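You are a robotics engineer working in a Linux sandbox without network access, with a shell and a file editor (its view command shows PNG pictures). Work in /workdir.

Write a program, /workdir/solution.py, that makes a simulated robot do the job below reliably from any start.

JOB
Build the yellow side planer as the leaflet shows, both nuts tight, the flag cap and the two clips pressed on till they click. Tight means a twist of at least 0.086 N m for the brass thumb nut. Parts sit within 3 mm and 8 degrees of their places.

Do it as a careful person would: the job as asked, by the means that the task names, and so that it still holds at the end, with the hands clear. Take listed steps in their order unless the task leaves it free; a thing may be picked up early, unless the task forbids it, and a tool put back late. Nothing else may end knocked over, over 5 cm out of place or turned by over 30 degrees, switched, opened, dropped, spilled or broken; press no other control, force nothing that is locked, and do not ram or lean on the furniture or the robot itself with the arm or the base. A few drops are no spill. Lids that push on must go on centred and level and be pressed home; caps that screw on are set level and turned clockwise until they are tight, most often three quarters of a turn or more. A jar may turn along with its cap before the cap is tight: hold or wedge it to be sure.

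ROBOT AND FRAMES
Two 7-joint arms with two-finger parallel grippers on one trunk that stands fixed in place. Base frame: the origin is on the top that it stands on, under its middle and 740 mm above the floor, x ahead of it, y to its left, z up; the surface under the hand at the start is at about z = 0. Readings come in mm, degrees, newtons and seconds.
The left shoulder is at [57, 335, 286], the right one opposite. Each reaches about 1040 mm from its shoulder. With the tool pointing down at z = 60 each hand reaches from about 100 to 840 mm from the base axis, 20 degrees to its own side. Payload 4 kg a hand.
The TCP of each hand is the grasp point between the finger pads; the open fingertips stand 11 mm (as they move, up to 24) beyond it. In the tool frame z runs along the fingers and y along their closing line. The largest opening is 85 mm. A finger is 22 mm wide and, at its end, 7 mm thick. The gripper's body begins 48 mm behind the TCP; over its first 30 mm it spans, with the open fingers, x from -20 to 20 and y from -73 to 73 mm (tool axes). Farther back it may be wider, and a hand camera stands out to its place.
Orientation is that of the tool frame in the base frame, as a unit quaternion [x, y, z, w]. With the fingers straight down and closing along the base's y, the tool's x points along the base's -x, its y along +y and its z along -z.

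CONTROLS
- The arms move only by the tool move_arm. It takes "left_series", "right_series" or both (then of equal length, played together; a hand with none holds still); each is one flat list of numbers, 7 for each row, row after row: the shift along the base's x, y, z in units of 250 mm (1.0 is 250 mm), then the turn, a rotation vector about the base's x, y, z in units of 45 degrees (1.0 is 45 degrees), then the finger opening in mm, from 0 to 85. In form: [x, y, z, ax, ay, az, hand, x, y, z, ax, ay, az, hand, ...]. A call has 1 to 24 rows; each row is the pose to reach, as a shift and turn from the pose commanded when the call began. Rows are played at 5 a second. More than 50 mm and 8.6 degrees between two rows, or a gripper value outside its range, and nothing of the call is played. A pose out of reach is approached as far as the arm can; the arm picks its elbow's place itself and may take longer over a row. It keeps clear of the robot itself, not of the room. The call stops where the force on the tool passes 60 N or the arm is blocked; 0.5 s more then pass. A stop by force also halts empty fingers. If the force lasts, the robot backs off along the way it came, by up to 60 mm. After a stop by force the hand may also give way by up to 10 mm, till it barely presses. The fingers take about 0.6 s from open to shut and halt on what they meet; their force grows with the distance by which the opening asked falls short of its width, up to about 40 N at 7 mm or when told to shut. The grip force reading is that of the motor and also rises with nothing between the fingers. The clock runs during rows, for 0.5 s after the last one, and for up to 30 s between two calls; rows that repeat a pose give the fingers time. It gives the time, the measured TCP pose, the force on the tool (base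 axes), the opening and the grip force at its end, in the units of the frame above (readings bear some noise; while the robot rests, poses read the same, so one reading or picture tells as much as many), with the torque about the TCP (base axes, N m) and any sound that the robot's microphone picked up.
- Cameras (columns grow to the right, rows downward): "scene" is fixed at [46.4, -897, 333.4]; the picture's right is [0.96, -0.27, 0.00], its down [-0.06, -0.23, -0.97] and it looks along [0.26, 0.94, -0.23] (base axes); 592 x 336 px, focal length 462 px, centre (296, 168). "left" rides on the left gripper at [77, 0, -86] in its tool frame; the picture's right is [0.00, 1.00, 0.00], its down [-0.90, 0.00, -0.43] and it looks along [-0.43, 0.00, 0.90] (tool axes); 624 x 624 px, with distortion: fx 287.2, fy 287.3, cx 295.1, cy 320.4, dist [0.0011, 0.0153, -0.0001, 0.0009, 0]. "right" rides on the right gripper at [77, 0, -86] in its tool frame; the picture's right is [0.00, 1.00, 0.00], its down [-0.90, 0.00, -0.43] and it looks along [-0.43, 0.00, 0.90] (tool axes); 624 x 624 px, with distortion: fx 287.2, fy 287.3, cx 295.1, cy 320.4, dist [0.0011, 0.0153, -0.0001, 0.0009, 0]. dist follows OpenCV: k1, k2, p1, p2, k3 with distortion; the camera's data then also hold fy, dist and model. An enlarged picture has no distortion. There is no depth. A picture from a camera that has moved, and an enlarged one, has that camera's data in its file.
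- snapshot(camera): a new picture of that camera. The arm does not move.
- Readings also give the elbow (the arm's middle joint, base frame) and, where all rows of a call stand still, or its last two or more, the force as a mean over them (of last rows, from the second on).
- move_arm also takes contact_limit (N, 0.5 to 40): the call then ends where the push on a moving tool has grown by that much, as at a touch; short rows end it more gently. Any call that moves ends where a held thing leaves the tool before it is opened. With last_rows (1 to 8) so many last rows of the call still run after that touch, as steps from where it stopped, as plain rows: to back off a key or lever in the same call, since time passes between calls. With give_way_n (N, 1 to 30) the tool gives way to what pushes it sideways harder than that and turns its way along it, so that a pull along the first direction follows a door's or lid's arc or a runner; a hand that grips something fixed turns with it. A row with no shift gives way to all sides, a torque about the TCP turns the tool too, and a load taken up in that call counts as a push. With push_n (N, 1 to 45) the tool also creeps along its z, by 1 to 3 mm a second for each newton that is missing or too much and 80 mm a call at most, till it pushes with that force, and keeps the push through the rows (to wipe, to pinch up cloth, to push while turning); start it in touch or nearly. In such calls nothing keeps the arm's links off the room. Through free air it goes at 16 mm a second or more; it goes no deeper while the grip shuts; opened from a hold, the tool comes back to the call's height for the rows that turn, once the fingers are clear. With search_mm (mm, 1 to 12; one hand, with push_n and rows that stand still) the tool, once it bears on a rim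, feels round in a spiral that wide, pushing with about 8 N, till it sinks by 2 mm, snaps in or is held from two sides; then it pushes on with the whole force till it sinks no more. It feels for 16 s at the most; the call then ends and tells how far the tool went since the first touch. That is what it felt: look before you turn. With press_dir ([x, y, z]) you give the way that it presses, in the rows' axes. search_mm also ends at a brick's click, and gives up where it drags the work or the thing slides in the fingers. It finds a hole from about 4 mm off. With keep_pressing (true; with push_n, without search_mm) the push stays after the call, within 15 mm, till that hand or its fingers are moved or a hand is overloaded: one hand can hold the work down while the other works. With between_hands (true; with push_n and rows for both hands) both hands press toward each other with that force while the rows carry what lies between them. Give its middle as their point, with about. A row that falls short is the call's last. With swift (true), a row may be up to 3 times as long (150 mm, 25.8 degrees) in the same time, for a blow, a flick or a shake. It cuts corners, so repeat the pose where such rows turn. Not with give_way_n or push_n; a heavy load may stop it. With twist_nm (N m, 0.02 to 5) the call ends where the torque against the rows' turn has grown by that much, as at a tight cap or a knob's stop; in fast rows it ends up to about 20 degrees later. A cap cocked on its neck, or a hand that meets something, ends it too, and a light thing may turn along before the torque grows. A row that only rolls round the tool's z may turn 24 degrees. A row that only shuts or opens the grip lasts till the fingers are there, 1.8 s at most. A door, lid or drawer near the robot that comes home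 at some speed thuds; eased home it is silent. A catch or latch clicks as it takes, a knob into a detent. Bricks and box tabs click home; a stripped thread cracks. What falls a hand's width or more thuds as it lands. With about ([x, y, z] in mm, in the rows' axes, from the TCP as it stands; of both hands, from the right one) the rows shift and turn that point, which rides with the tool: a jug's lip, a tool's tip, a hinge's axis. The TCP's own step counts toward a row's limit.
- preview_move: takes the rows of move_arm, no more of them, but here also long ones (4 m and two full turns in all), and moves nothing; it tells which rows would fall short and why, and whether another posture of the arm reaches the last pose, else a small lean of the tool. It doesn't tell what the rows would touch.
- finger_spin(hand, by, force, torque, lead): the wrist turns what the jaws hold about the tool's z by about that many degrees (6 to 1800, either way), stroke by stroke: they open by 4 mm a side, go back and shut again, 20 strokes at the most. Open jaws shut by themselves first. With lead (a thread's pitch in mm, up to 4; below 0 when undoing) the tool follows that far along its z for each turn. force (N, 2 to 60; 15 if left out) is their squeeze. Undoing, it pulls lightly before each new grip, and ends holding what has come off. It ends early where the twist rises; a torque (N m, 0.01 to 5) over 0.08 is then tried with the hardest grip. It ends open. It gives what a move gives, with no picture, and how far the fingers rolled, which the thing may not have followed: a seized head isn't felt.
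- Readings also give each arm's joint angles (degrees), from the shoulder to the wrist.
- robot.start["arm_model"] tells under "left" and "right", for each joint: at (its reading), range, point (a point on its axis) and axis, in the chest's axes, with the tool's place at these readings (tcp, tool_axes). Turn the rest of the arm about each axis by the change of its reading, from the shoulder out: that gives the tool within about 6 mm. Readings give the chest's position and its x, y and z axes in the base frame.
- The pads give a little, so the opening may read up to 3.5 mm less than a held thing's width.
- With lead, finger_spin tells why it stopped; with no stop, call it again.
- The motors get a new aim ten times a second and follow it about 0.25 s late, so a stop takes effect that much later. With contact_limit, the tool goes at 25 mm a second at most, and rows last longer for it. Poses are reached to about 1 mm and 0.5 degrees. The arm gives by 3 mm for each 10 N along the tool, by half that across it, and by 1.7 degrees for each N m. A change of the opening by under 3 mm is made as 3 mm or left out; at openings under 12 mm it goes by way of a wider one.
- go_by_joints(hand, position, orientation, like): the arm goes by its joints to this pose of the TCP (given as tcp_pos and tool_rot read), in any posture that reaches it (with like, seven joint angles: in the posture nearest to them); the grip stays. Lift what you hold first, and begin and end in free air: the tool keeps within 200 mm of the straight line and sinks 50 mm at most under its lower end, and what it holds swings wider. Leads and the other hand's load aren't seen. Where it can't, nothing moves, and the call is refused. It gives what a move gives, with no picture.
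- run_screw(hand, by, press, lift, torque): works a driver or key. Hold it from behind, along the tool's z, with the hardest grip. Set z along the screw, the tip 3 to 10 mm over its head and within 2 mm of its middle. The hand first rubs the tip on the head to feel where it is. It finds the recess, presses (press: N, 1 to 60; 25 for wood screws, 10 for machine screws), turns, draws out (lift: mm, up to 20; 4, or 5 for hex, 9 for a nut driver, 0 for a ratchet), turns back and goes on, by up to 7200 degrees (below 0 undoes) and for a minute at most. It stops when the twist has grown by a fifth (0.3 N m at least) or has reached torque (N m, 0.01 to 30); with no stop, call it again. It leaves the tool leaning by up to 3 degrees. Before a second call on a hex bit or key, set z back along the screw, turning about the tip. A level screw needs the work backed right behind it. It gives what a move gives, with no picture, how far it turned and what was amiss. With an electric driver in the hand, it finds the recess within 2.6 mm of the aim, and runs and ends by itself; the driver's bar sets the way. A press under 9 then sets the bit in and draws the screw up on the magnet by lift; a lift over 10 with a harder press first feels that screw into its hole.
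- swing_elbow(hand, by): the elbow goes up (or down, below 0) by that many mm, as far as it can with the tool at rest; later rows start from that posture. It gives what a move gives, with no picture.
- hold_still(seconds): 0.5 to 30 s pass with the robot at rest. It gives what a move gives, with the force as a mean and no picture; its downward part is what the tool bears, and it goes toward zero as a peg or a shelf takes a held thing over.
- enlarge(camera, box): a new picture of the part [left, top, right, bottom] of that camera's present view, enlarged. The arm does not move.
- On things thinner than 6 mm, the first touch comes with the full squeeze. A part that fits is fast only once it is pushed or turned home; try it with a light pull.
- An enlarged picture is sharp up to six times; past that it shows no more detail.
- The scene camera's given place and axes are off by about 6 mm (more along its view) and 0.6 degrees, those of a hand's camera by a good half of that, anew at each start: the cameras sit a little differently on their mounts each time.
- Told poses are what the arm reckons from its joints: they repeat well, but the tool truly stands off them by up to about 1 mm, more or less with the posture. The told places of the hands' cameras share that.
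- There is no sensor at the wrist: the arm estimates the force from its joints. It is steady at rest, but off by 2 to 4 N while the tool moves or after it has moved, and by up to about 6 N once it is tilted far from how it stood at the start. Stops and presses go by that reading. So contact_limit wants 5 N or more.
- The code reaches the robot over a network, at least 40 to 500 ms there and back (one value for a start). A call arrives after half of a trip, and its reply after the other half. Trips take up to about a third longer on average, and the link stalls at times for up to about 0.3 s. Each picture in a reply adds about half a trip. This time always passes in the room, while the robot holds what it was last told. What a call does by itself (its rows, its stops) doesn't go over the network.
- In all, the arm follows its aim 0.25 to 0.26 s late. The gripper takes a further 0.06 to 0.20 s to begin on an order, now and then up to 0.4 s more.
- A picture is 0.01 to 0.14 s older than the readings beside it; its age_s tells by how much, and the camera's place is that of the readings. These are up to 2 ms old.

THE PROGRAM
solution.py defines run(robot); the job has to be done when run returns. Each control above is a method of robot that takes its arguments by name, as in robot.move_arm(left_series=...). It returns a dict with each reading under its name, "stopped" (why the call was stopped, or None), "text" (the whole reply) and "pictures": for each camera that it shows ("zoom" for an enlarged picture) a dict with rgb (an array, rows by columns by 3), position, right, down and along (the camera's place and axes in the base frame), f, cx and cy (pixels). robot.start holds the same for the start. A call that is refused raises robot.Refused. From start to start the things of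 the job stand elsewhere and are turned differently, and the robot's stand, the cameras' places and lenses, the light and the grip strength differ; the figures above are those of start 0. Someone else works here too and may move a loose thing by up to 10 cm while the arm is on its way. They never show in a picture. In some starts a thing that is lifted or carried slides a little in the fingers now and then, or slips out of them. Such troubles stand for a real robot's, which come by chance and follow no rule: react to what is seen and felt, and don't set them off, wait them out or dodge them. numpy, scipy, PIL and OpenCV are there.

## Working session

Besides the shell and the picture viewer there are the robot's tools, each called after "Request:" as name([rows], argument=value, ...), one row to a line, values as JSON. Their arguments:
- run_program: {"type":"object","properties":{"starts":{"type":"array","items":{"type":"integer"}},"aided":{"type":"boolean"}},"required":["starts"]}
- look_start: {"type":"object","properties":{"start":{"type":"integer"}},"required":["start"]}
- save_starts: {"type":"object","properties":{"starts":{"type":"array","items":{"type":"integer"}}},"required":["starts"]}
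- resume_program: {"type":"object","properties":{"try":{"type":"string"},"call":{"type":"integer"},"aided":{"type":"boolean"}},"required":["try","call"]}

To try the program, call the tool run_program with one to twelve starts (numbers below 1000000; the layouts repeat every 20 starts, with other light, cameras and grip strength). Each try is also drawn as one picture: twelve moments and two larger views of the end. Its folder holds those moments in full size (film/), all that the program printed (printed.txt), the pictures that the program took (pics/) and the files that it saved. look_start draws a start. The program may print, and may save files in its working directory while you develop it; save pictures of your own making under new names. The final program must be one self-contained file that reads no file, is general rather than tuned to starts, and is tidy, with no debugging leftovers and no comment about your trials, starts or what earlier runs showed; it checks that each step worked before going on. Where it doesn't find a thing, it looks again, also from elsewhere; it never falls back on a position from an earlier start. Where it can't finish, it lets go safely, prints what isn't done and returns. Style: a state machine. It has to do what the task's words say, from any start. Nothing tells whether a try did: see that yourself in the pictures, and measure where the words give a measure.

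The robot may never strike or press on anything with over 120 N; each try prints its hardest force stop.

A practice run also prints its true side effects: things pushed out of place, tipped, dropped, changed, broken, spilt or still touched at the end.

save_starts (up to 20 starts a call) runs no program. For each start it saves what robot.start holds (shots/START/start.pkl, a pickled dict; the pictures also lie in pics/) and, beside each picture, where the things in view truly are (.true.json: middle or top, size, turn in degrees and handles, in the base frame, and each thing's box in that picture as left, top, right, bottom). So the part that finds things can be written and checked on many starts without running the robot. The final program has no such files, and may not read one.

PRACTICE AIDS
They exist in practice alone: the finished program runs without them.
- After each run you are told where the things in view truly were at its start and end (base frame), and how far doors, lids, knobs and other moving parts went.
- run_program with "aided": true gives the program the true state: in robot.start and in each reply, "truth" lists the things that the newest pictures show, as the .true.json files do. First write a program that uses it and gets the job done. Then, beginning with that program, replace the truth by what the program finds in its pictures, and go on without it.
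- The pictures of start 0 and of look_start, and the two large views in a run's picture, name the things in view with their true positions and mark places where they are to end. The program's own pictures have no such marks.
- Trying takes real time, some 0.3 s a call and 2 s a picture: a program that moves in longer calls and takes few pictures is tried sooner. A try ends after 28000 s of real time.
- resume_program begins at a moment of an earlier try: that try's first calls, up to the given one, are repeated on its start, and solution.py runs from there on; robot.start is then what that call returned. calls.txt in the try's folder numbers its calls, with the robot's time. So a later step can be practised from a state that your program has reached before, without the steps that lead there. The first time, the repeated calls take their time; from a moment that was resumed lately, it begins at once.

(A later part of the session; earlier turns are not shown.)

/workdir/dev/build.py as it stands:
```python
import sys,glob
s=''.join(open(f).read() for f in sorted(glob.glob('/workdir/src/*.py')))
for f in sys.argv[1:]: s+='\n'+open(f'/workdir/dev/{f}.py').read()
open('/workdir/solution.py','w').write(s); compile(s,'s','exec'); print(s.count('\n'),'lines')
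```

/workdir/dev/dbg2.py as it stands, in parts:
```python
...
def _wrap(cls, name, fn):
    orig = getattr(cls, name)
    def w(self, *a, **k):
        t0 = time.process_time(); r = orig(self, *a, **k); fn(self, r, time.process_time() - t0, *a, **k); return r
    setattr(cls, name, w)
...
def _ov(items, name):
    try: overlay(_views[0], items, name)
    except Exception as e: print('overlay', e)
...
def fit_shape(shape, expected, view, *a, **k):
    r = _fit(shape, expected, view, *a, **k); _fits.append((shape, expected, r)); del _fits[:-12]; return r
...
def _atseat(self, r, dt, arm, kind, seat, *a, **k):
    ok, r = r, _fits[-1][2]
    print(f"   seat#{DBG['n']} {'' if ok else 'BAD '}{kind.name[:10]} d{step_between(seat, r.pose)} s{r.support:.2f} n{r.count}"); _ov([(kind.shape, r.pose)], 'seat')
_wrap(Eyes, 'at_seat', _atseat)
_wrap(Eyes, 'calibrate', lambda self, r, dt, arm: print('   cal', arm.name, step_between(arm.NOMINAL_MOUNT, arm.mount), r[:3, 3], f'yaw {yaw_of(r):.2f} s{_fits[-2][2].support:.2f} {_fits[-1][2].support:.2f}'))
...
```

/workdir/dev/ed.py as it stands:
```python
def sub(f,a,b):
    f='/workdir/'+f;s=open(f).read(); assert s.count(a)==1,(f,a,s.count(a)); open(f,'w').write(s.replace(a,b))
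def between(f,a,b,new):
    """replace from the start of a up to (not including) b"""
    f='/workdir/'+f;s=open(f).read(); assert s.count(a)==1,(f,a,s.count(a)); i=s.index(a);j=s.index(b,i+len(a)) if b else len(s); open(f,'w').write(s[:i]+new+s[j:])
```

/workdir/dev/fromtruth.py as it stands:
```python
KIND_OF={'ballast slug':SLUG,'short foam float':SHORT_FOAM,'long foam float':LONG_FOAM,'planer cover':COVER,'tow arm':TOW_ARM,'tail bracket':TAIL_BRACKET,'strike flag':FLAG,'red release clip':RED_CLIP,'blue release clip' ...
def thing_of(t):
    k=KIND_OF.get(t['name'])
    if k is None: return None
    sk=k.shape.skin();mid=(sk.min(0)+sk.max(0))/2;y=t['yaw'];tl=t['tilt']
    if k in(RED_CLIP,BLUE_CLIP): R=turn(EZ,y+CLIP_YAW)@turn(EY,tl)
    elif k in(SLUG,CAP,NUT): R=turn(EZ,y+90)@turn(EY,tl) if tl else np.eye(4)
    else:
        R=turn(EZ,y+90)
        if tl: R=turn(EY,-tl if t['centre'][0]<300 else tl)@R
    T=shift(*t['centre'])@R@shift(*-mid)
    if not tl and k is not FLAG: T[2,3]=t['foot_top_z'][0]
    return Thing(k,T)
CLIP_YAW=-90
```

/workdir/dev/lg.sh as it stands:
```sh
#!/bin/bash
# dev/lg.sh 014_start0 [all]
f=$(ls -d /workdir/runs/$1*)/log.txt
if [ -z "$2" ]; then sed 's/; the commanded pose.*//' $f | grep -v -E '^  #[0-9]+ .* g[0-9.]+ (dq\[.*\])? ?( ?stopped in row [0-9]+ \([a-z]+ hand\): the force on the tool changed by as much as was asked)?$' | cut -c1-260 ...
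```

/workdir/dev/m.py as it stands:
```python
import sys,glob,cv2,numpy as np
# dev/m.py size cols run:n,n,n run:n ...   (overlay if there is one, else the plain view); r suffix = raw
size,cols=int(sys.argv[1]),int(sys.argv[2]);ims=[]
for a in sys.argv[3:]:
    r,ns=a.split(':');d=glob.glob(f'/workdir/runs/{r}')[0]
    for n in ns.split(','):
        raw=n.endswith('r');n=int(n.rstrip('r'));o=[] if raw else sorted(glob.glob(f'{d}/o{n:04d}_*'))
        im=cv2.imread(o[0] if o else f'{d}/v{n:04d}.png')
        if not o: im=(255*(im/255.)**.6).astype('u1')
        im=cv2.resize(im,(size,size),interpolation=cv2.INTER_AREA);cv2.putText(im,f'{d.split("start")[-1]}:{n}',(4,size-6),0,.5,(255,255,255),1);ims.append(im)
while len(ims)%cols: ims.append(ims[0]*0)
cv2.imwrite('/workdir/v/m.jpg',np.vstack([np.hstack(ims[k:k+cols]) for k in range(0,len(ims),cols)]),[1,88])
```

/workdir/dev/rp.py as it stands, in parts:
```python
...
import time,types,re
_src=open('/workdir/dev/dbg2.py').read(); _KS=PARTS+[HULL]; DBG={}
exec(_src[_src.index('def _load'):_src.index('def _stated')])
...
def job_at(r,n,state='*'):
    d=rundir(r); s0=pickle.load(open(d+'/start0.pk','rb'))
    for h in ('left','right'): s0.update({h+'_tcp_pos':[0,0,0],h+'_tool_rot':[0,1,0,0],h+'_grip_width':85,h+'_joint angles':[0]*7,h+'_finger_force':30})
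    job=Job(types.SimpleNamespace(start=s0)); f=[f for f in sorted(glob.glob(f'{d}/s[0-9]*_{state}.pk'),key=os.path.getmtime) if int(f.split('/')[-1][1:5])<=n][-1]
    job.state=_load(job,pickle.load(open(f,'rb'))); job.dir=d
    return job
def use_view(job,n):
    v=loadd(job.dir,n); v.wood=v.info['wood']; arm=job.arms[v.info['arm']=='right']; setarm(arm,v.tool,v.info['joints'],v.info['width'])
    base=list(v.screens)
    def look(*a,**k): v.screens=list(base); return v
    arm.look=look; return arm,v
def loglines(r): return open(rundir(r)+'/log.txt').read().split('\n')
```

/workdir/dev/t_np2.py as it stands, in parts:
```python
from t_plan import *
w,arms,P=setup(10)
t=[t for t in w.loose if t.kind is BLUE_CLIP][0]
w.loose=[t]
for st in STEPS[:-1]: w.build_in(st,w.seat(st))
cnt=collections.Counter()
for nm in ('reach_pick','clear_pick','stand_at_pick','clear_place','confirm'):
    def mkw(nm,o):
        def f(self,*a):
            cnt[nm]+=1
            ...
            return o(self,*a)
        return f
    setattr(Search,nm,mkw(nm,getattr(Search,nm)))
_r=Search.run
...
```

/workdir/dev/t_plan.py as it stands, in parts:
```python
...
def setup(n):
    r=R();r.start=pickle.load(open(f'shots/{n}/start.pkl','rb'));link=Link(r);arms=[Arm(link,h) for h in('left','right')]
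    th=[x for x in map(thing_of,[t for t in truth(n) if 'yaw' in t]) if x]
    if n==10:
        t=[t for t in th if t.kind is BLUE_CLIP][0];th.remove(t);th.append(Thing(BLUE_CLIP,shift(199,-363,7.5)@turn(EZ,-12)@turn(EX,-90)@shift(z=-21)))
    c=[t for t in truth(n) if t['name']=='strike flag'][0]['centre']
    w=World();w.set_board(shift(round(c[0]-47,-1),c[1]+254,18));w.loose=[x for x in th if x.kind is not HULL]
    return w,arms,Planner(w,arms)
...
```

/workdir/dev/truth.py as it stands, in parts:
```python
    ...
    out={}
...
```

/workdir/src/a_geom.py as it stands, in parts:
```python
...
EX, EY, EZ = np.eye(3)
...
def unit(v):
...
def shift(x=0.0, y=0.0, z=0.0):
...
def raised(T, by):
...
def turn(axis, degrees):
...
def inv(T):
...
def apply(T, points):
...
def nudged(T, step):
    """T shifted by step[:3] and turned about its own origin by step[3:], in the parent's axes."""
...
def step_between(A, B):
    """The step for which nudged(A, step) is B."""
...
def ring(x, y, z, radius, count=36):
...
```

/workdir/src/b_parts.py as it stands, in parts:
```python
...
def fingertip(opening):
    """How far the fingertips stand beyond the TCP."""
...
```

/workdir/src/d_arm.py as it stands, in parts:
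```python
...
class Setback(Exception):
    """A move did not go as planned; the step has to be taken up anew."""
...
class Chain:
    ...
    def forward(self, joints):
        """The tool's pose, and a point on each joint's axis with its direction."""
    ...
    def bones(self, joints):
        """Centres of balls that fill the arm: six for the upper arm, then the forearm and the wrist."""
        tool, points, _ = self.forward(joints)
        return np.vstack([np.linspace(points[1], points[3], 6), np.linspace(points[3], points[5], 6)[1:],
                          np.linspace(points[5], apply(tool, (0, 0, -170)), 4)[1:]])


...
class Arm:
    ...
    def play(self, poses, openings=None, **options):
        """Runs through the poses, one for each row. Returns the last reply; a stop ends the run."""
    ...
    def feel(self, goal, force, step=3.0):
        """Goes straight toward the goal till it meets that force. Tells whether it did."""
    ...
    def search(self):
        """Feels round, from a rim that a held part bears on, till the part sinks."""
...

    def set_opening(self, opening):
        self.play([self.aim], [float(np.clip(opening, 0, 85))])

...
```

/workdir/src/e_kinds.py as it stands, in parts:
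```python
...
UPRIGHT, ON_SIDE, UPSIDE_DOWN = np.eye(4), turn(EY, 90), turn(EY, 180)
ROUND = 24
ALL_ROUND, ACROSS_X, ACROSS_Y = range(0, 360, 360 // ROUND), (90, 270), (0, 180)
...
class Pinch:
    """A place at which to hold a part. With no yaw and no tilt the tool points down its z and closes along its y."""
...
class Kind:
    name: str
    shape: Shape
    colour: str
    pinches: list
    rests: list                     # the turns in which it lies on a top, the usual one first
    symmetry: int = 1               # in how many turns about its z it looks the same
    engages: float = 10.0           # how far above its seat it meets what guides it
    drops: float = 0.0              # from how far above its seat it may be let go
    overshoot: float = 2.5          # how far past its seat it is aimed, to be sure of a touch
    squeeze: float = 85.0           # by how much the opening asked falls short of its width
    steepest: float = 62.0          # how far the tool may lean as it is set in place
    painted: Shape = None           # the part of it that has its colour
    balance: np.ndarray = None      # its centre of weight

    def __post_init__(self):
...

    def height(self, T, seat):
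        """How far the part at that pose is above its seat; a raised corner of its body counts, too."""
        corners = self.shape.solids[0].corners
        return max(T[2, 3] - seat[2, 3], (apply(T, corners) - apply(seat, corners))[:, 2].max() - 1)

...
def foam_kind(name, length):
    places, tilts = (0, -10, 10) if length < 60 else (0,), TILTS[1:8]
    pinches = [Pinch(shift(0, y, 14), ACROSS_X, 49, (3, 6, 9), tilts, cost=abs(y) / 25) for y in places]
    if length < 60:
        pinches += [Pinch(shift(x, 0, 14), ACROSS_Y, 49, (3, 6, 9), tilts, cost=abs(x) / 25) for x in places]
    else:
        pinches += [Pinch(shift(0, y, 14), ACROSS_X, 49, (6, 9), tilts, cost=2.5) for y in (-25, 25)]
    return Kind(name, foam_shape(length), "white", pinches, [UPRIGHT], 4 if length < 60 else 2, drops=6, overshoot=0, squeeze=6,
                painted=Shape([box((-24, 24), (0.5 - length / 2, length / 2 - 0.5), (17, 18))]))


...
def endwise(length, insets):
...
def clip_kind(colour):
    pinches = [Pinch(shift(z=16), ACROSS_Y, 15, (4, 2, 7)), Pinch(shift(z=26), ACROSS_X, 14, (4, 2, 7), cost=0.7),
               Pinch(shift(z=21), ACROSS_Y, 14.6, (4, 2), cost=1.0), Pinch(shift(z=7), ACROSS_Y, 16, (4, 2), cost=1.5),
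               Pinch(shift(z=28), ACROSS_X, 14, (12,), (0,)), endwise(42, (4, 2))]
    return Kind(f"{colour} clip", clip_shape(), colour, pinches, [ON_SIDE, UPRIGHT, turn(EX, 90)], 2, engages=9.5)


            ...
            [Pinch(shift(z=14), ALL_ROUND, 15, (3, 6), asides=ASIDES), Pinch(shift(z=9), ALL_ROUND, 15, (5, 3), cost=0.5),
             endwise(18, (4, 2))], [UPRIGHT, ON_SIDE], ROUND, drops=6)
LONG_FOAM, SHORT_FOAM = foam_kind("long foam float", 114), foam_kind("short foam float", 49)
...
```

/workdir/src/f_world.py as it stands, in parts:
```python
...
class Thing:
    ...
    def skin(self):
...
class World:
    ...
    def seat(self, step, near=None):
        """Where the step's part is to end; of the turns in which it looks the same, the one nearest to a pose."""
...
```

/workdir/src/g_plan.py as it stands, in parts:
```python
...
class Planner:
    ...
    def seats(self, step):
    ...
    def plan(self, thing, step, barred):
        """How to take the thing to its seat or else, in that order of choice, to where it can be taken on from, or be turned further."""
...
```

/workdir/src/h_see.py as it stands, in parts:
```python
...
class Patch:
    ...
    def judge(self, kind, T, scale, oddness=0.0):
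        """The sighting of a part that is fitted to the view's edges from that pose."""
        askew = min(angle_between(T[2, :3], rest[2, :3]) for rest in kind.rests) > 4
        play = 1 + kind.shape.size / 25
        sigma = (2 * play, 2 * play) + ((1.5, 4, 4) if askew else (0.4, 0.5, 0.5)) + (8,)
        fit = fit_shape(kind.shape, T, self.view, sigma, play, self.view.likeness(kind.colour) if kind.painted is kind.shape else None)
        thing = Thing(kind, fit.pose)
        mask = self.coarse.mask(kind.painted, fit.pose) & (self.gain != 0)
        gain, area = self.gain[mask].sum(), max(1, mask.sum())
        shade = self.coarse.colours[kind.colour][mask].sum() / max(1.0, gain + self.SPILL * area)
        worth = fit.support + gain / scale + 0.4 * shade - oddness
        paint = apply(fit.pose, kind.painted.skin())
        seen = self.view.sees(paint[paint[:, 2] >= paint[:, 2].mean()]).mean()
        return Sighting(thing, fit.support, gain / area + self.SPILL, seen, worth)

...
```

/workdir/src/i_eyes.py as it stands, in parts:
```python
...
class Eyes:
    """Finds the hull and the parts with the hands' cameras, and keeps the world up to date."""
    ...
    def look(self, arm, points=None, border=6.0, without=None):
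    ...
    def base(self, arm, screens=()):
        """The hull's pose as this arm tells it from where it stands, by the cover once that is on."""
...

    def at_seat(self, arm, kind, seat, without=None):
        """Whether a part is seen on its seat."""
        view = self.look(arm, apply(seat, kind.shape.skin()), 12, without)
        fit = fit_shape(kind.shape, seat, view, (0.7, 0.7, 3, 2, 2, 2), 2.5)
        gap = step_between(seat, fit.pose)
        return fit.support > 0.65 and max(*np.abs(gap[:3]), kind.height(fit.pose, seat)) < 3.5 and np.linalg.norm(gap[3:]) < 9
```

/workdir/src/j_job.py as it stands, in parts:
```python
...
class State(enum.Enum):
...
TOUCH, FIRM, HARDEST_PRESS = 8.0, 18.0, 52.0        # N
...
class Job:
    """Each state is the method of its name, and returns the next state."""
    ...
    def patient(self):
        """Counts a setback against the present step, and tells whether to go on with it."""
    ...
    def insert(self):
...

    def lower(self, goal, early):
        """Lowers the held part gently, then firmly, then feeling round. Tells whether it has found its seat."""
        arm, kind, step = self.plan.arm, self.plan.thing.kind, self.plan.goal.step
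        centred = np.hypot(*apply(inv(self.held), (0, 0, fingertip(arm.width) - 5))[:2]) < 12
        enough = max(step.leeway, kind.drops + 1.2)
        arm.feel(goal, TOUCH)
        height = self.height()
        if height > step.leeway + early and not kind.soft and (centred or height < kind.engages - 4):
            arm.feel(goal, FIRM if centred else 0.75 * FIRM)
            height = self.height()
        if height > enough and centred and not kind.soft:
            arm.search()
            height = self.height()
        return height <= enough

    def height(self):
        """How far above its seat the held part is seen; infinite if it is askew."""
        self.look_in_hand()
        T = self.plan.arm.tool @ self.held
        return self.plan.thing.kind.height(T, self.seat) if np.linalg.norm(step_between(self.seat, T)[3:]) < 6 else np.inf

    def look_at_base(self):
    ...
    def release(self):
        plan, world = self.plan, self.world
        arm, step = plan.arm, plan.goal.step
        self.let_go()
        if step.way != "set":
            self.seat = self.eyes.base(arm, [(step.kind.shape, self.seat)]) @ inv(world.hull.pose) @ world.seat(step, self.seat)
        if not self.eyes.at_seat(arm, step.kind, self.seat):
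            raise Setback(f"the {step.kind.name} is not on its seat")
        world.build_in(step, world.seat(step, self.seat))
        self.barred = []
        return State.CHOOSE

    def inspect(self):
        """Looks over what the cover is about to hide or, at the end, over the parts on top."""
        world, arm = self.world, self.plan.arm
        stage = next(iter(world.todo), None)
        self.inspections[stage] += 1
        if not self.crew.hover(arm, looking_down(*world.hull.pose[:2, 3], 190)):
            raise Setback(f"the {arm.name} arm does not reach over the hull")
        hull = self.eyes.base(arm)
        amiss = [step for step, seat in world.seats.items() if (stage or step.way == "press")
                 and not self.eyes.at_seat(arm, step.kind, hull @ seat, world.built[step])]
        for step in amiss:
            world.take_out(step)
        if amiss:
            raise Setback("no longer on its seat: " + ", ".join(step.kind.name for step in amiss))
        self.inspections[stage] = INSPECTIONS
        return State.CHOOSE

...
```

View /workdir/v/m.jpg

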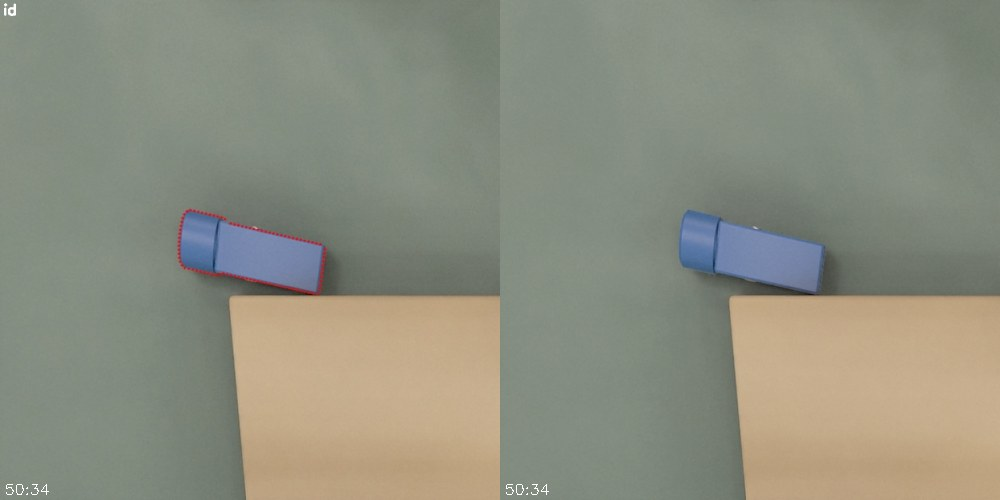

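```bash
cd /workdir && cat dev/t_seat.py && python3 - <<'E'
import sys; sys.path.insert(0,'dev')
from ed import *
# forearm and upper arm overhang
sub('src/d_arm.py','''        """Centres of balls that fill the arm: six for the upper arm, then the forearm and the wrist."""
        tool, points, _ = self.forward(joints)
        return np.vstack([np.linspace(points[1], points[3], 6), np.linspace(points[3], points[5], 6)[1:],
                          np.linspace(points[5], apply(tool, (0, 0, -170)), 4)[1:]])''',
'''        """Centres of balls that fill the arm: six for the upper arm, then the forearm, the wrist and the links' overhangs."""
        tool, points, _ = self.forward(joints)
        shoulder, elbow, wrist = points[[1, 3, 5]]
        return np.vstack([np.linspace(shoulder, elbow, 6), np.linspace(elbow, wrist, 6)[1:],
                          np.linspace(wrist, apply(tool, (0, 0, -170)), 4)[1:],
                          elbow + 25 * unit(elbow - shoulder), wrist + 35 * unit(wrist - elbow)])''')
sub('src/d_arm.py','''    def set_opening(self, opening):''','''    def stir(self, force):
        """Moves in a small level circle, bearing down a little, so that a held part slips off an edge."""
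        start = self.aim
        self.play([shift(*point) @ start for point in np.vstack([ring(0, 0, -1, 1.6, 12), -EZ])], contact_limit=force)
        self.play([start])

    def set_opening(self, opening):''')
# look-alike poses
sub('src/e_kinds.py','''    engages: float = 10.0  ''','''    reversible: bool = False        # whether it looks the same upside down
    gentle: bool = False            # whether more than a touch would swing it in the fingers
    engages: float = 10.0  ''')
sub('src/e_kinds.py','''    def height(self, T, seat):''','''    def usual(self, T):
        """Of the poses in which the part looks as it does in that one, one that is close to a rest."""
        alike = [T @ turn(EZ, 360 * k / self.symmetry) for k in range(self.symmetry)]
        alike += [T @ shift(*2 * self.shape.middle) @ UPSIDE_DOWN] if self.reversible else []
        return max(alike, key=lambda A: min(0.9, max(A[2, :3] @ rest[2, :3] for rest in self.rests)))

    def height(self, T, seat):''')
sub('src/e_kinds.py','''4 if length < 60 else 2, drops=6, overshoot=0, squeeze=6,
                painted=''','''4 if length < 60 else 2,
                gentle=True, drops=6, overshoot=0, squeeze=6, painted=''')
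sub('src/e_kinds.py','[UPRIGHT, ON_SIDE], ROUND, drops=6)','[UPRIGHT, ON_SIDE], ROUND, reversible=True, gentle=True, drops=6)')
sub('src/e_kinds.py','''               Pinch(shift(z=28), ACROSS_X, 14, (12,), (0,)), endwise(42, (4, 2))]''','''               Pinch(shift(z=6), ACROSS_X, 16, (4, 2), cost=2.0), Pinch(shift(z=28), ACROSS_X, 14, (12,), (0,)), endwise(42, (4, 2))]''')
sub('src/h_see.py','thing = Thing(kind, fit.pose)','thing = Thing(kind, kind.usual(fit.pose))')
between('src/i_eyes.py','    def at_seat(',None,'''    def near_seat(self, arm, kind, seat, without=None):
        """The part as it is seen on its seat or caught just above it, or None."""
        view = self.look(arm, apply(seat, kind.shape.skin()), 12, without)
        fit = fit_shape(kind.shape, seat, view, (0.7, 0.7, 3, 2, 2, 2), 2.5)
        if fit.support < 0.9:
            tilt = min(18.0, 400 / kind.shape.size)
            starts = [nudged(seat, np.r_[EZ * kind.engages * share, axis])
                      for share in (0.35, 0.7) for axis in [np.zeros(3), *ring(0, 0, 0, tilt, 4)]]
            rival = max((fit_shape(kind.shape, T, view, (2, 2, 3, tilt / 2, tilt / 2, 2), 2.5) for T in starts), key=lambda f: f.support)
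            fit = rival if rival.support > fit.support + 0.08 else fit
        return Thing(kind, fit.pose) if fit.support > 0.65 else None


def is_home(thing, seat):
    """Whether a part that was seen near its seat is on it."""
    if thing is None:
        return False
    gap = step_between(seat, thing.pose)
    return max(*np.abs(gap[:3]), thing.kind.height(thing.pose, seat)) < 3.5 and np.linalg.norm(gap[3:]) < 9
''')
sub('src/j_job.py','''        if not self.eyes.at_seat(arm, step.kind, self.seat):
            raise Setback(f"the {step.kind.name} is not on its seat")
''','''        seen = self.eyes.near_seat(arm, step.kind, self.seat)
        if seen is None:
            raise Setback(f"the {step.kind.name} is not on its seat")
        if not is_home(seen, self.seat):
            print(f"RELEASE: the {step.kind.name} is caught above its seat; it is taken anew")
            world.loose.append(seen)
            return State.CHOOSE if self.patient() else State.FINISH
''')
sub('src/j_job.py','''not self.eyes.at_seat(arm, step.kind, hull @ seat, world.built[step])]''','''not is_home(self.eyes.near_seat(arm, step.kind, hull @ seat, world.built[step]), hull @ seat)]''')
between('src/j_job.py','    def lower(','    def height(','''    def lower(self, goal, early):
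        """Lowers the held part gently, then firmly, then feeling round. Tells whether it has found its seat."""
        arm, kind, step = self.plan.arm, self.plan.thing.kind, self.plan.goal.step
        centred = np.hypot(*apply(inv(self.held), (0, 0, fingertip(arm.width) - 5))[:2]) < 12
        enough = max(step.leeway, kind.drops + 1.2)
        arm.feel(goal, TOUCH)
        height = self.height()
        for _ in range(3):
            if not centred and step.leeway + early < height < kind.engages - 4:
                arm.stir(FIRM)
                arm.feel(goal, 0.6 * FIRM)
                height = self.height()
        if height > step.leeway + early and centred and not kind.gentle:
            arm.feel(goal, FIRM)
            height = self.height()
        if height > enough and centred and not kind.gentle:
            arm.search()
            height = self.height()
        return height <= enough

''')
sub('dev/dbg2.py','''    ok, r = r, _fits[-1][2]
''','''    ok = is_home(r, seat); f0 = next(x[2] for x in _fits[::-1] if x[1] is seat); r = next((x[2] for x in _fits if r and x[2].pose is r.pose), f0)
''')
sub('dev/dbg2.py',"s{r.support:.2f} n{r.count}\"); _ov([(kind.shape, r.pose)], 'seat')","s{r.support:.2f}/{f0.support:.2f} n{r.count}\"); _ov([(kind.shape, r.pose)], 'seat')")
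sub('dev/dbg2.py',"_wrap(Eyes, 'at_seat', _atseat)","_wrap(Eyes, 'near_seat', _atseat)")
E
grep -n "soft" src/*.py; cat dev/data.py | head -30
```

```text
from rp import *
import sys
fits=[];_f=fit_shape
G=Eyes.base.__globals__
def ff(*a,**k): r=_f(*a,**k); fits.append(r); return r
G['fit_shape']=ff
for r in sys.argv[1:]:
  out=[]
  for l in loglines(r):
    m=re.match(r'   seat#(\d+) ',l)
    if not m: continue
    n=int(m[1]); job=job_at(r,n-1)
    if job.state.name!='RELEASE' or job.plan.goal.step.way!='set': continue
    arm,v=use_view(job,n); k=job.plan.thing.kind
    ok=job.eyes.at_seat(arm,k,job.seat); out.append(f"{k.name[:6]} {'' if ok else 'BAD'}{k.height(fits[-1].pose,job.seat):.1f}/{fits[-1].support:.2f}")
  print(r,'; '.join(out))
src/e_kinds.py:55:    def soft(self):
src/i_eyes.py:212:        shape = kind.shape.squashed(held[1, :3], arm.width) if kind.soft else kind.shape
from lib import *
exec(open('/workdir/dev/fromtruth.py').read())
SETS=sorted(glob.glob('/workdir/runs/01[23]_*'))
def loadd(d,n):
    p=pickle.load(open(f'{d}/v{n:04d}.pk','rb'));p['rgb']=cv2.imread(f'{d}/v{n:04d}.png')[...,::-1].copy()
    v=View(p,p['camera'],[(hand_shape(round(p['width'],1)),p['tool'])],p['tool']);v.info=p;v.tag=n
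    return v
def survey(d): return pickle.load(open(d+'/survey.pk','rb'))
```

```bash
cd /workdir && cat dev/lib.py | head -20; cat > dev/t_seat.py <<'E'
from rp import *
import sys
fits=[];_f=fit_shape
G=Eyes.base.__globals__
def ff(*a,**k): r=_f(*a,**k); fits.append(r); return r
G['fit_shape']=ff
tot=0
for d in sorted(sum([glob.glob(f'/workdir/runs/{a}*') for a in sys.argv[1:]],[])):
  r=d.split('/')[-1]; out=[]; hull=None; k_insp=0
  for l in loglines(r):
    m=re.match(r'   (seat|base)#(\d+) ',l)
    if not m: continue
    n=int(m[2])
    try: j=job_at(r,n-1)
    except Exception as e: continue
    if j.state.name not in('RELEASE','INSPECT'): continue
    if m[1]=='base':
        job=j; arm,v=use_view(job,n)
        scr=[(job.plan.thing.kind.shape,job.seat)] if j.state.name=='RELEASE' else []
        hull=job.eyes.base(arm,scr); k_insp=0; continue
    if j.state.name=='RELEASE':
        step=j.plan.goal.step; wo=None
        if step.way=='set': job=j; seat=job.seat
        else: seat=hull@inv(job.world.hull.pose)@job.world.seat(step,job.seat)
    else:
        steps=[s for s in job.world.seats if job.world.todo or s.way=='press']; step=steps[k_insp]; k_insp+=1
        seat=hull@job.world.seats[step]; wo=job.world.built[step]
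    arm,v=use_view(job,n); k=step.kind; fits.clear(); tot+=1
    t=job.eyes.near_seat(arm,k,seat,wo); ok=is_home(t,seat); best=max(f.support for f in fits[1:]) if len(fits)>1 else 0
    if not ok or best>fits[0].support+.04 or fits[0].support<.75: out.append(f"#{n} {k.name[:6]} {'' if ok else 'BAD'} {fits[0].support:.2f}/{best:.2f} {t and step_between(seat,t.pose).round(1)}")
  print(r,tot,'; '.join(out),flush=True)
E
python3 dev/build.py debug dbg2; time python3 dev/t_seat.py 021 019
```

```text
import pickle,sys,glob,os
from scipy.spatial import cKDTree
PIXEL_ORIGIN=0.0; EDGE_FLOOR=0.012; EDGE_DOUBT=4.0
for _f in sorted(glob.glob('/workdir/src/*.py')):
    exec(compile(open(_f).read(),_f,'exec'))
np.set_printoptions(precision=2,suppress=True,linewidth=200)
def told(p): 
    R=np.c_[p['right'],p['down'],p['along']]; U,_,V=np.linalg.svd(R); return pose(U@V,p['position'])
def load(f): return pickle.load(open(f if f.endswith('.pkl') else f+'.pkl','rb'))
def draw(view,items,s=1.5,gamma=.7):
    im=(255*(view.picture['rgb'][...,::-1]/255.)**gamma).astype(np.uint8); im=cv2.resize(im,None,fx=s,fy=s,interpolation=cv2.INTER_CUBIC)
    for sh,T in items:
        P,n,o=edge_points(sh,T,view); u=view.project(apply(T,P))[0]
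        for a,oo in zip(u,o): cv2.circle(im,tuple(np.round(((a+.5)*s-.5)*8).astype(int)),7,(0,0,255) if oo else (255,0,0),-1,cv2.LINE_AA,3)
    return im
def tile(ims,cols,out=None):
    h=max(i.shape[0] for i in ims);w=max(i.shape[1] for i in ims)
    ims=[cv2.copyMakeBorder(i,0,h-i.shape[0],0,w-i.shape[1],0) for i in ims]
    while len(ims)%cols: ims.append(ims[0]*0)
    im=np.vstack([np.hstack(ims[k:k+cols]) for k in range(0,len(ims),cols)])
2356 lines
019_start0 20 #427 flag c  0.90/0.94 [-0.1 -0.4  0.6  0.2  0.   0. ]
019_start21 36 #345 thumb   0.84/0.89 [-0.4 -0.   1.3 -0.1  0.2 -0. ]
019_start24 60 #584 flag c  0.83/0.91 [-0.1  0.1  0.6  0.2  0.4  0. ]
019_start25 85 #182 long f BAD 0.82/0.99 [ 0.2 -4.8  5.9 -5.4  0.1 -0.1]; #411 thumb   0.85/0.91 [ 0.2  0.2  0.5  0.4 -0.  -0. ]; #458 flag c  0.90/0.94 [-0.1 -0.2  0.5  0.5 -0.2  0. ]
021_start42 85 
021_start43 90 
021_start46 90 
021_start47 114 #323 thumb   0.89/0.95 [-0.7  0.2  0.4  0.2 -0.2  0. ]; #366 flag c  0.86/0.96 [ 0.5  1.3  2.6  1.7 -1.4  0.1]
021_start48 138 #283 thumb   0.85/0.90 [-0.   0.3  0.8  0.2  0.   0. ]; #428 red cl  0.85/0.93 [ 2.4 -0.2  1.7 -0.   0.3  0.5]; #475 flag c  0.83/0.88 [0.1 0.1 0.2 0.2 0.  0. ]
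021_start49 138 
021_start50 151 #223 cover BAD 0.97/0.00 [ 1.1  0.3  4.5  1.2 -1.9 -0.1]
021_start51 151 
021_start52 151 
021_start53 151 
021_start54 154 
021_start55 154 
real	0m37.170s
user	0m36.709s
sys	0m0.477s
```

```bash
cd /workdir && dev/lg.sh 021_start43 | grep -E "#(7[2-9]|8[0-2]) " | cut -c1-200; python3 dev/m.py 420 3 021_start43:73,76,78,81,81r,78r
```

```text
   base#72 d[-0.1  0.6  0.1 -0.   0.  -0.1] s0.98/0.98 n388
   inhand#73 d[ 0.   0.   0.   0.   0.4 -0. ] s0.95 n120 w14.8 0.1s
   feel#75 hit d[ 0.3  0.3 11.9  0.1 -0.1 -0. ] F[-1.6 -0.2  1.1]
   inhand#76 d[-0.5 -0.1 -0.   0.2 -1.2 -0. ] s0.93 n122 w14.8 0.1s
   feel#77 hit d[ 1.7 -3.6  5.2  0.1 -0.4 -0.3] F[ 0.1 -0.1  1.4]
   inhand#78 d[-0.   0.2 -0.   0.1  0.  -0. ] s0.87 n68 w14.8 0.1s
   lower#78 ok h2.8 e0
[RELEASE #78 t176]
   seat#81 slug d[ 0.4  0.1 -0.7 -0.3  0.7 -0. ] s0.78 n83
[CHOOSE #81 t178]
[APPROACH #81 t178]
```

View /workdir/v/m.jpg

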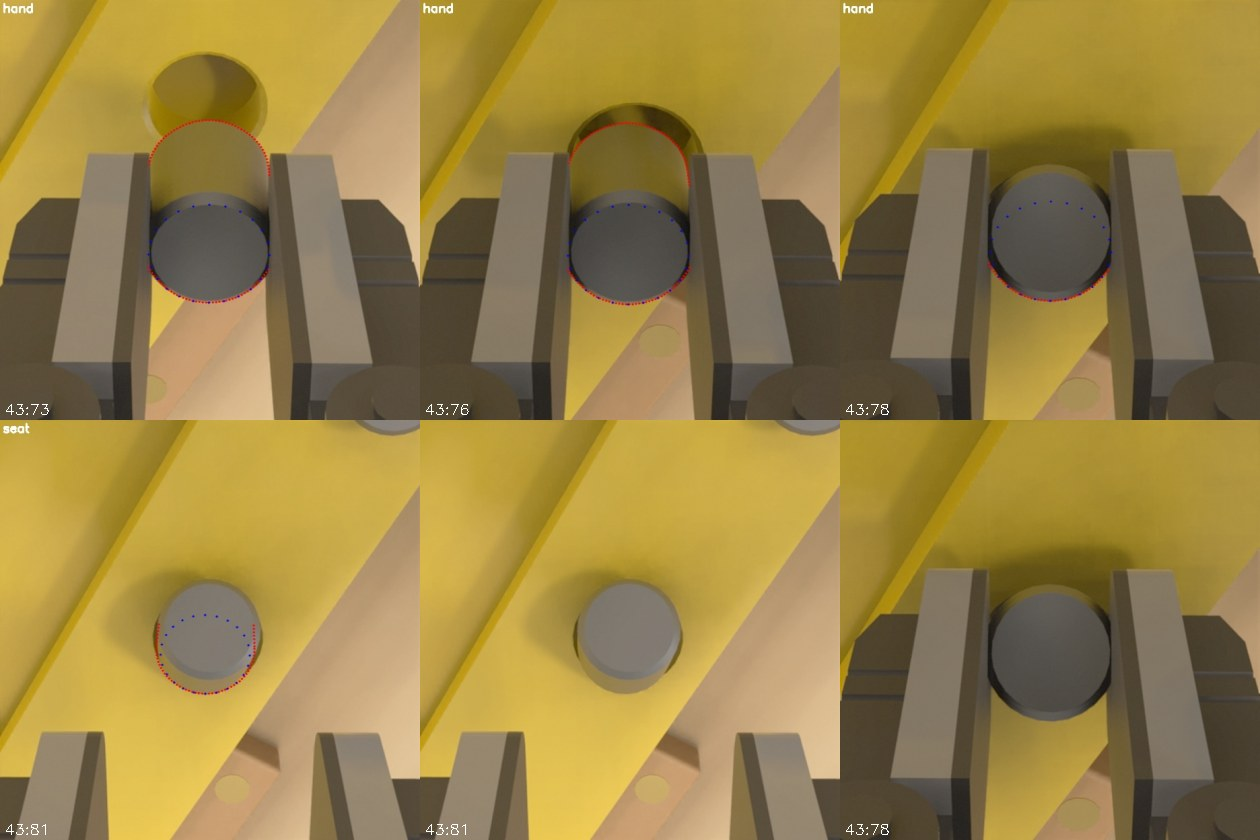

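```bash
cd /workdir && python3 - <<'E'
import sys; sys.path.insert(0,'dev')
from ed import *
between('src/i_eyes.py','        if fit.support < 0.9:\n            tilt','        return Thing(kind, fit.pose) if fit.support','''        if fit.support < 0.88 and kind.drops:
            tilt, middle = min(25.0, 400 / kind.shape.size), shift(*apply(seat, kind.shape.middle))
            starts = [nudged(middle, np.r_[EZ * kind.engages / 2, axis]) @ inv(middle) @ seat
                      for axis in [np.zeros(3), *ring(0, 0, 0, tilt, 6), *ring(0, 0, 0, 2 * tilt, 10)]]
            rival = max((fit_shape(kind.shape, T, view, (3, 3, 2, tilt / 2, tilt / 2, 2), 3.0) for T in starts), key=lambda f: f.support)
            fit = rival if rival.support > fit.support + 0.08 else fit
''')
E
sed -i 's/or fits\[0\].support<.75/or fits[0].support<.82/' dev/t_seat.py; python3 dev/t_seat.py 021 019
```

```text
019_start0 20 
019_start21 36 
019_start24 60 #193 slug  0.81/0.77 [-0.1  0.3 -0.5 -0.7 -0.1  0.1]; #488 flag  0.82/0.77 [ 0.6  0.2  0.3 -0.3  1.2 -0.1]
019_start25 85 #182 long f BAD 0.82/0.99 [ 0.2 -4.9  5.8 -5.3  0.1 -0.1]
021_start42 85 
021_start43 90 #81 slug  0.78/0.84 [ 0.4  0.1 -0.7 -0.3  0.7 -0. ]
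021_start46 90 
021_start47 114 #161 slug  0.82/0.75 [-0.1  0.3 -0.5 -0.5 -0.  -0. ]
021_start48 138 #159 slug  0.82/0.79 [-0.1 -0.1 -0.4  0.   0.2  0. ]
021_start49 138 
021_start50 151 #197 slug  0.81/0.76 [-0.2  0.4 -0.7 -0.8 -0.2 -0. ]; #223 cover BAD 0.97/0.00 [ 1.1  0.3  4.5  1.2 -1.9 -0.1]
021_start51 151 
021_start52 151 
021_start53 151 
021_start54 154 
021_start55 154 
```

```bash
cd /workdir && python3 - <<'E'
import sys; sys.path.insert(0,'dev')
from ed import *
sub('src/i_eyes.py','fit.support + 0.08 else fit','fit.support + 0.03 else fit')
E
cat dev/exp9.py; ls runs/021_start50/s021*; echo "RESUME='/workdir/runs/021_start50/s0211_INSERT.pk'" > dev/exp11.py; python3 dev/build.py debug dbg2 exp11; timeout 900 python3 dev/t_plan.py 7 8 10 15 2
```

```text
RESUME='/workdir/runs/019_start25/s0061_INSERT.pk'
def _insert(self):
    arm=self.plan.arm; arm.aim=arm.tool
    print('start',arm.tool[:3,3],arm.reading('ft_force'))
    try: arm.go_by_joints(arm.tool,arm.joints)
    except Setback as e: print(e)
    print(self.link.readings['text'][-600:])
    arm.set_opening(24); g=raised(arm.aim,45); arm.move(g); print('after',step_between(g,arm.tool))
    return State.END
Job.insert = _insert
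runs/021_start50/s0211_INSERT.pk
2358 lines
7 short :l c3.2 l30/30 w49/61 e3 g0.0 2s
   red cl:r c3.6 l31/60 w15/27 g0.2 0s
   blue c:VIA[[ 288. -330.] r c0.4 l9/10 w15/27 g0.2] r c4.4 l37/53 w15/27 g0.2 1s
8 red cl:VIA[[ 251. -254.] r c0.8 l9/10 w15/27 g0.2] l c3.5 l30/60 w15/27 g0.2 1s
   blue c:r c4.2 l39/53 w15/27 g0.2 0s
10 slug:r c0.6 l0/0 w15/27 g0.0 6s
   slug:l c0.9 l20/20 w15/27 e1 g0.0 5s
   slug:r c3.1 l0/0 w15/27 g0.6 2s
   red cl:VIA[[259. -56.] r c0.4 l1/0 w15/23 g0.0] l c3.5 l37/53 w15/27 g0.2 1s
   **blue c NONE  [ 199. -363.    7.] 2s**
15 slug:VIA[[176. 277.] r c1.6 l10/10 w15/27 g0.0] l c6.7 l53/37 w15/27 e6 g0.6 7s
   flag c:VIA[[177. -78.] r c5.7 l37/53 w14/38 e5 g0.2] r c0.3 l0/0 w14/26 g0.2 5s
   red cl:VIA[[ 316. -238.] r c0.4 l1/0 w15/27 g0.0] r c4.4 l30/60 w15/27 g0.2 2s
   blue c:r c4.0 l38/53 w15/39 g0.2 0s
2 slug:l c0.2 l0/0 w15/27 g0.0 12s
   slug:r c0.9 l10/10 w15/27 g0.0 11s
   slug:r c0.6 l10/10 w15/27 g0.0 9s
   slug:r c1.4 l10/10 w15/27 g0.0 8s
   thumb :VIA[[ 112. -255.] l c1.7 l20/20 w18/30 g0.2] l c0.3 l0/0 w18/30 g0.2 9s
   red cl:l c5.1 l31/60 w15/27 g1.2 0s
   blue c:VIA[[ 176. -424.] r c1.4 l19/20 w15/27 g0.2] r c3.8 l37/53 w15/27 g0.2 2s
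```

```bash
cd /workdir && sed -i 's/th.append(Thing(BLUE_CLIP,shift(199,-363,7.5)@turn(EZ,-12)@turn(EX,-90)@shift(z=-21)))/th.append(Thing(BLUE_CLIP,BLUE_CLIP.usual(shift(199.6,-363,7.5)@turn(EZ,-12)@turn(EX,-90)@shift(z=-21))))/' dev/t_plan.py && python3 dev/t_np2.py
```

```text
[330.  10.  18.] [[  -0.98   -0.      0.21  195.23]
 [   0.21   -0.      0.98 -383.54]
 [  -0.      1.      0.      7.5 ]
 [   0.      0.      0.      1.  ]]
2 False {'reach_pick': 40, 'clear_pick': 30} 0 None 0.1s
108 False {'reach_pick': 40, 'clear_pick': 20, 'stand_at_pick': 8, 'clear_place': 10, 'confirm': 1} 2 ('right', np.float64(6.4), 36.99999999999999, 36.99999999999999) 1.2s
```

Request:
resume_program(try="021_start50", call=211)

```text
start 50: the program ran to its end; ended at 1271 s after 317 calls; force stops 0; side effects: none; picture: runs/023_start50/film.png
truly, at the start (base frame, mm): ballast slug middle [193.0, 242.0, 9.0], turned 179.0 degrees; ballast slug middle [201.0, 349.0, 9.0], turned -37.0 degrees; ballast slug middle [236.0, 338.0, 27.0], turned -180.0 degrees; ballast slug middle [201.0, 286.0, 9.0], turned 171.0 degrees; short foam float middle [306.0, 331.0, 27.0], turned 9.0 degrees; long foam float middle [321.0, 233.0, 27.0], turned -90.0 degrees; planer cover middle [450.0, 287.0, 33.0], turned 84.0 degrees; tow arm middle [487.0, 41.0, 48.0], turned 88.0 degrees; tail bracket middle [309.0, -314.0, 34.0], turned 81.0 degrees; strike flag middle [377.0, -244.0, 31.0], turned -180.0 degrees; red release clip middle [259.0, -56.0, 25.0], turned 140.0 degrees; blue release clip middle [199.0, -363.0, 8.0], turned -102.0 degrees; brass thumb nut middle [443.0, -76.0, 25.0], turned -27.0 degrees; brass thumb nut middle [261.0, -93.0, 25.0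], turned -96.0 degrees; flag cap middle [182.0, -262.0, 6.0], turned 73.0 degrees; planer hull middle [330.0, 10.0, 39.0], turned -90.0 degrees
truly, at the end (base frame, mm): ballast slug middle [299.0, 23.0, 31.0], turned -39.0 degrees; ballast slug middle [298.0, -27.0, 31.0], turned 169.0 degrees; ballast slug middle [300.0, 73.0, 31.0], turned 178.0 degrees; short foam float middle [345.0, 77.0, 31.0], turned 89.0 degrees; long foam float middle [343.0, -26.0, 31.0], turned -91.0 degrees; planer cover middle [330.0, 11.0, 47.0], turned -91.0 degrees; tow arm middle [344.0, 60.0, 74.0], turned -92.0 degrees; tail bracket middle [342.0, -79.0, 60.0], turned -92.0 degrees; strike flag middle [391.0, -28.0, 48.0], turned -91.0 degrees; red release clip middle [345.0, 80.0, 116.0], turned -92.0 degrees; blue release clip middle [342.0, -60.0, 88.0], turned 89.0 degrees; brass thumb nut middle [344.0, 41.0, 57.0], turned -40.0 degrees; brass thumb nut middle [341.0, -97.0, 57.0], turned -145.0 degrees; flag cap middle [338.0, -9.0, 60.0], turned 81.0 degrees
APPROACH: the tail bracket is not where it was seen
The planer is built.
calls 528 pics 72 real 1831s cpu 29s
```

```bash
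cd /workdir && dev/lg.sh 023_start50 all | head -32 | cut -c1-200; python3 dev/sm.py 023 | cut -c1-190
```

```text
[INSERT #211 t409]
  #212 t410 move_a4 l  p[389.2   1.9 146.4] F[-1.   0.7 -1.7] M[-0.33, -0.06, 0.07] w10.1 g27.3  
   base#213 d[-0.4  0.  -0.5 -0.   0.  -0. ] s1.00/1.00 n161
  #214 t412 move_a4 l  p[299.2   1.6 117.1] F[ 0.5  1.7 -0.7] M[-0.29, 0.12, 0.12] w10.1 g27.4  
   inhand#215 d[ 0.1 -0.2  0.2 -0.1 -0.   0.1] s0.98 n185 w10.1 0.1s
  #216 t414 move_a3 l  p[299.3   1.6 106. ] F[-0.5  1.2 -0.1] M[-0.24, 0.02, 0.1] w10.1 g27.8  
  #217 t417 move_a12 l {'contact_limit': 8.0} p[298.8   2.   72.3] F[-0.3  1.5  5.4] M[0.07, 0.07, 0.01] w10.1 g28.1  
   feel#217 free d[ 0.  -0.1  2.1  0.   0.1  0.1] F[-0.3  1.5  5.4]
   inhand#218 d[ 0.  -0.1 -0.   0.   0.   0.1] s0.99 n166 w10.1 0.1s
   lower#218 ok h-0.4 e0
[RELEASE #218 t417]
  #219 t418 move_a1 l  p[298.7   2.   72.2] F[0.3 0.9 0.8] M[-0.11, 0.11, 0.01] w18.4 g0.1  
  #220 t419 move_a3 l  p[298.7   2.  116.2] F[ 0.1 -0.1  0. ] M[0.01, 0.11, -0.21] w18.4 g0.0  
   seat#221 cover d[ 0.  -0.3 -0.1 -0.1  0.  -0.2] s0.97/0.97 n253
[CHOOSE #221 t419]
== tow arm[487.2  40.3  47.4] up[-0.  0.  1.] l c0.7 lean 0/0 w12/24 g0.0   1s
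[APPROACH #221 t419]
  #222 t421 move_a3 l  p[298.7   2.2 217. ] F[-0.6  0.1 -0.3] M[-0.19, -0.02, -0.15] w18.4 g0.1  
  #223 t429 go_by_ l  p[485.5  19.9 217.3] F[-0.7 -0.1  0.1] M[-0.07, 0.05, -0.02] w18.4 g0.0 dq[-0.  -0.1 -0.3 -0.4  0.2  0.4 -0.4] 
  #224 t431 move_a5 l  p[485.5  20.  122.1] F[-1.4  1.   1.4] M[-0.26, -0.05, 0.13] w24.5 g0.0  
   confirm#225 tow arm[487.8  40.6  47.2] up[-0.  0.  1.] s0.88 f0.86 v1.00 w2.14 d[ 0.5  0.2 -0.2 -0.2  0.1  0.2]
[GRASP #225 t431]
  #226 t433 move_a1 l  p[485.9  19.8 112.5] F[0.4 0.8 0.1] M[-0.29, 0.28, 0.11] w24.5 g0.0  
  #227 t435 move_a9 l {'contact_limit': 10.0} p[486.3  20.3  67.4] F[0.  0.3 1.1] M[-0.04, 0.06, 0.23] w24.5 g0.0  
   feel#227 free d[-0.   0.2 -0.   0.2  0.  -0. ] F[0.  0.3 1.1]
  #228 t436 move_a1 l  p[486.3  20.4  67.1] F[0.  0.3 1. ] M[-0.02, 0.06, 0.22] w11.9 g27.4  
  #229 t437 move_a4 l  p[486.4  19.9  92.6] F[ 0.2  1.8 -1.8] M[-0.27, 0.18, -0.1] w11.9 g28.3  
[CARRY #229 t437]
   inhand#230 d[-0.1  0.   0.1 -0.  -0.3 -0. ] s0.95 n201 w11.9 0.1s
  #231 t443 move_a24 l  p[422.   47.8 124.6] F[1.1 0.5 0.6] M[-0.08, 0.2, 0.07] w11.9 g27.6  
  #232 t448 move_a24 l  p[354.7  73.3 125.2] F[ 0.7  1.  -0.6] M[0.04, 0.16, -0.09] w11.9 g27.8  
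  #233 t450 move_a5 l  p[343.4  77.6 124.8] F[-0.9  0.1 -0.1] M[-0.03, -0.1, -0.03] w11.9 g28.1  
##### 023_start50
== tail brack[ 310.5 -314.6   32.9] up[-0. -0.  1.] r c1.1 lean 10/10 w12/30 g0.0   0s
   confirm#246 tail brack[ 309.7 -332.8   25. ] up[-1.   0.  -0.2] s0.04 f0.00 v1.00 w-0.22 UNSURE d[ 15.2 -22.3   9.8 -20.4 -98.3  -4.3]
APPROACH: the tail bracket is not where it was seen
== red clip[259.  -55.2  25.5] up[-1.  0. -0.] l c0.6 lean 8/10 w15/23 g0.0 VIA [425.5 217.   25.9] up[-1.  0.  0.]  1s
[SET_ASIDE #447 t1138]
== blue clip[ 199.6 -363.1    7.5] up[-0.  1. -0.] r c7.1 lean 43/45 w16/34 g2.2 VIA [435.9 214.2  25.9] up[0. 1. 0.]  1s
[SET_ASIDE #487 t1208]
== blue clip[436.7 238.3  25.9] up[-0.  1. -0.] l c6.3 lean 45/45 w16/40 g2.2   0s
The planer is built.
```

```bash
cd /workdir && cat > dev/exp11.py <<'E'
RESUME='/workdir/runs/021_start50/s0211_INSERT.pk'
def _insert(self):
    plan=self.plan; arm=plan.arm; arm.aim=arm.tool; arm.opening=0.0; DBG['n']=217
    self.seat=shift(0,.3,0)@plan.goal.pose
    print('h',self.height())
    goal=raised(arm.aim,-8.3)
    for _ in range(3):
        arm.stir(FIRM); arm.feel(goal,.6*FIRM); h=self.height(); print('h',h)
        if h<2.8: break
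    self.release()
    return State.END
Job.insert = _insert
E
python3 dev/build.py debug dbg2 exp11
```

```text
2369 lines
```

Request:
resume_program(try="021_start50", call=217)

```text
start 50: the program ran to its end; ended at 425 s after 8 calls; force stops 0; side effects: none; picture: runs/024_start50/film.png
truly, at the start (base frame, mm): ballast slug middle [193.0, 242.0, 9.0], turned 179.0 degrees; ballast slug middle [201.0, 349.0, 9.0], turned -37.0 degrees; ballast slug middle [236.0, 338.0, 27.0], turned -180.0 degrees; ballast slug middle [201.0, 286.0, 9.0], turned 171.0 degrees; short foam float middle [306.0, 331.0, 27.0], turned 9.0 degrees; long foam float middle [321.0, 233.0, 27.0], turned -90.0 degrees; planer cover middle [450.0, 287.0, 33.0], turned 84.0 degrees; tow arm middle [487.0, 41.0, 48.0], turned 88.0 degrees; tail bracket middle [309.0, -314.0, 34.0], turned 81.0 degrees; strike flag middle [377.0, -244.0, 31.0], turned -180.0 degrees; red release clip middle [259.0, -56.0, 25.0], turned 140.0 degrees; blue release clip middle [199.0, -363.0, 8.0], turned -102.0 degrees; brass thumb nut middle [443.0, -76.0, 25.0], turned -27.0 degrees; brass thumb nut middle [261.0, -93.0, 25.0], turned -96.0 degrees; flag cap middle [182.0, -262.0, 6.0], turned 73.0 degrees; planer hull middle [330.0, 10.0, 39.0], turned -90.0 degrees
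truly, at the end (base frame, mm): ballast slug middle [298.0, -79.0, 31.0], turned 178.0 degrees; ballast slug middle [299.0, 21.0, 31.0], turned -39.0 degrees; ballast slug middle [299.0, -30.0, 31.0], turned 170.0 degrees; ballast slug middle [300.0, 70.0, 31.0], turned 179.0 degrees; short foam float middle [344.0, 75.0, 31.0], turned 89.0 degrees; long foam float middle [343.0, -28.0, 31.0], turned -90.0 degrees; planer cover middle [331.0, 10.0, 47.0], turned -91.0 degrees; tow arm middle [487.0, 41.0, 48.0], turned 88.0 degrees; tail bracket middle [309.0, -314.0, 34.0], turned 81.0 degrees; strike flag middle [377.0, -244.0, 31.0], turned -180.0 degrees; red release clip middle [259.0, -56.0, 25.0], turned 140.0 degrees; blue release clip middle [199.0, -363.0, 8.0], turned -102.0 degrees; brass thumb nut middle [443.0, -76.0, 25.0], turned -27.0 degrees; brass thumb nut middle [261.0, -93.0, 25.0], turned -96.0 degrees; flag cap middle [182.0, -262.0, 6.0], turned 73.0 degrees; planer hull middle [330.0, 10.0, 39.0], turned -91.0 degrees
calls 225 pics 3 real 29s cpu 1s
```

```bash
cd /workdir && dev/lg.sh 024_start50 all | cut -c1-220
```

```text
   inhand#218 d[-0.4 -0.7 -0.7  0.6 -0.8  0.2] s0.96 n169 w10.1 0.1s
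h 5.920859770675889
  #219 t420 move_a13 l {'contact_limit': 18.0} p[299.1   1.9  76.7] F[-0.8  1.1 -1.6] M[-0.25, -0.01, -0.11] w10.1 g27.8  
  #220 t421 move_a1 l  p[299.3   2.2  77.2] F[-1.2  1.2 -2.2] M[-0.23, -0.05, -0.15] w10.1 g28.3  
  #221 t422 move_a3 l {'contact_limit': 10.799999999999999} p[299.4   2.   72.5] F[-1.7  0.6  7.2] M[-0.44, 0.0, -0.05] w10.1 g28.7  
   feel#221 free d[ 0.3 -0.1  4.3 -0.8  0.   0.1] F[-1.7  0.6  7.2]
   inhand#222 d[ 0.2  0.4  0.7 -0.5 -0.  -0. ] s0.98 n163 w10.1 0.1s
h -0.4756853156502103
[RELEASE #222 t422]
  #223 t424 move_a1 l  p[299.3   2.1  72.4] F[-0.9  0.3  0.1] M[-0.21, -0.07, -0.08] w18.4 g0.0  
  #224 t425 move_a3 l  p[298.9   2.3 114.2] F[ 0.2  0.7 -1. ] M[-0.17, 0.15, -0.16] w18.4 g0.0  
   seat#225 cover d[ 0.5 -0.6 -0.6 -0.2  0.2 -0.2] s0.98/0.98 n248
```

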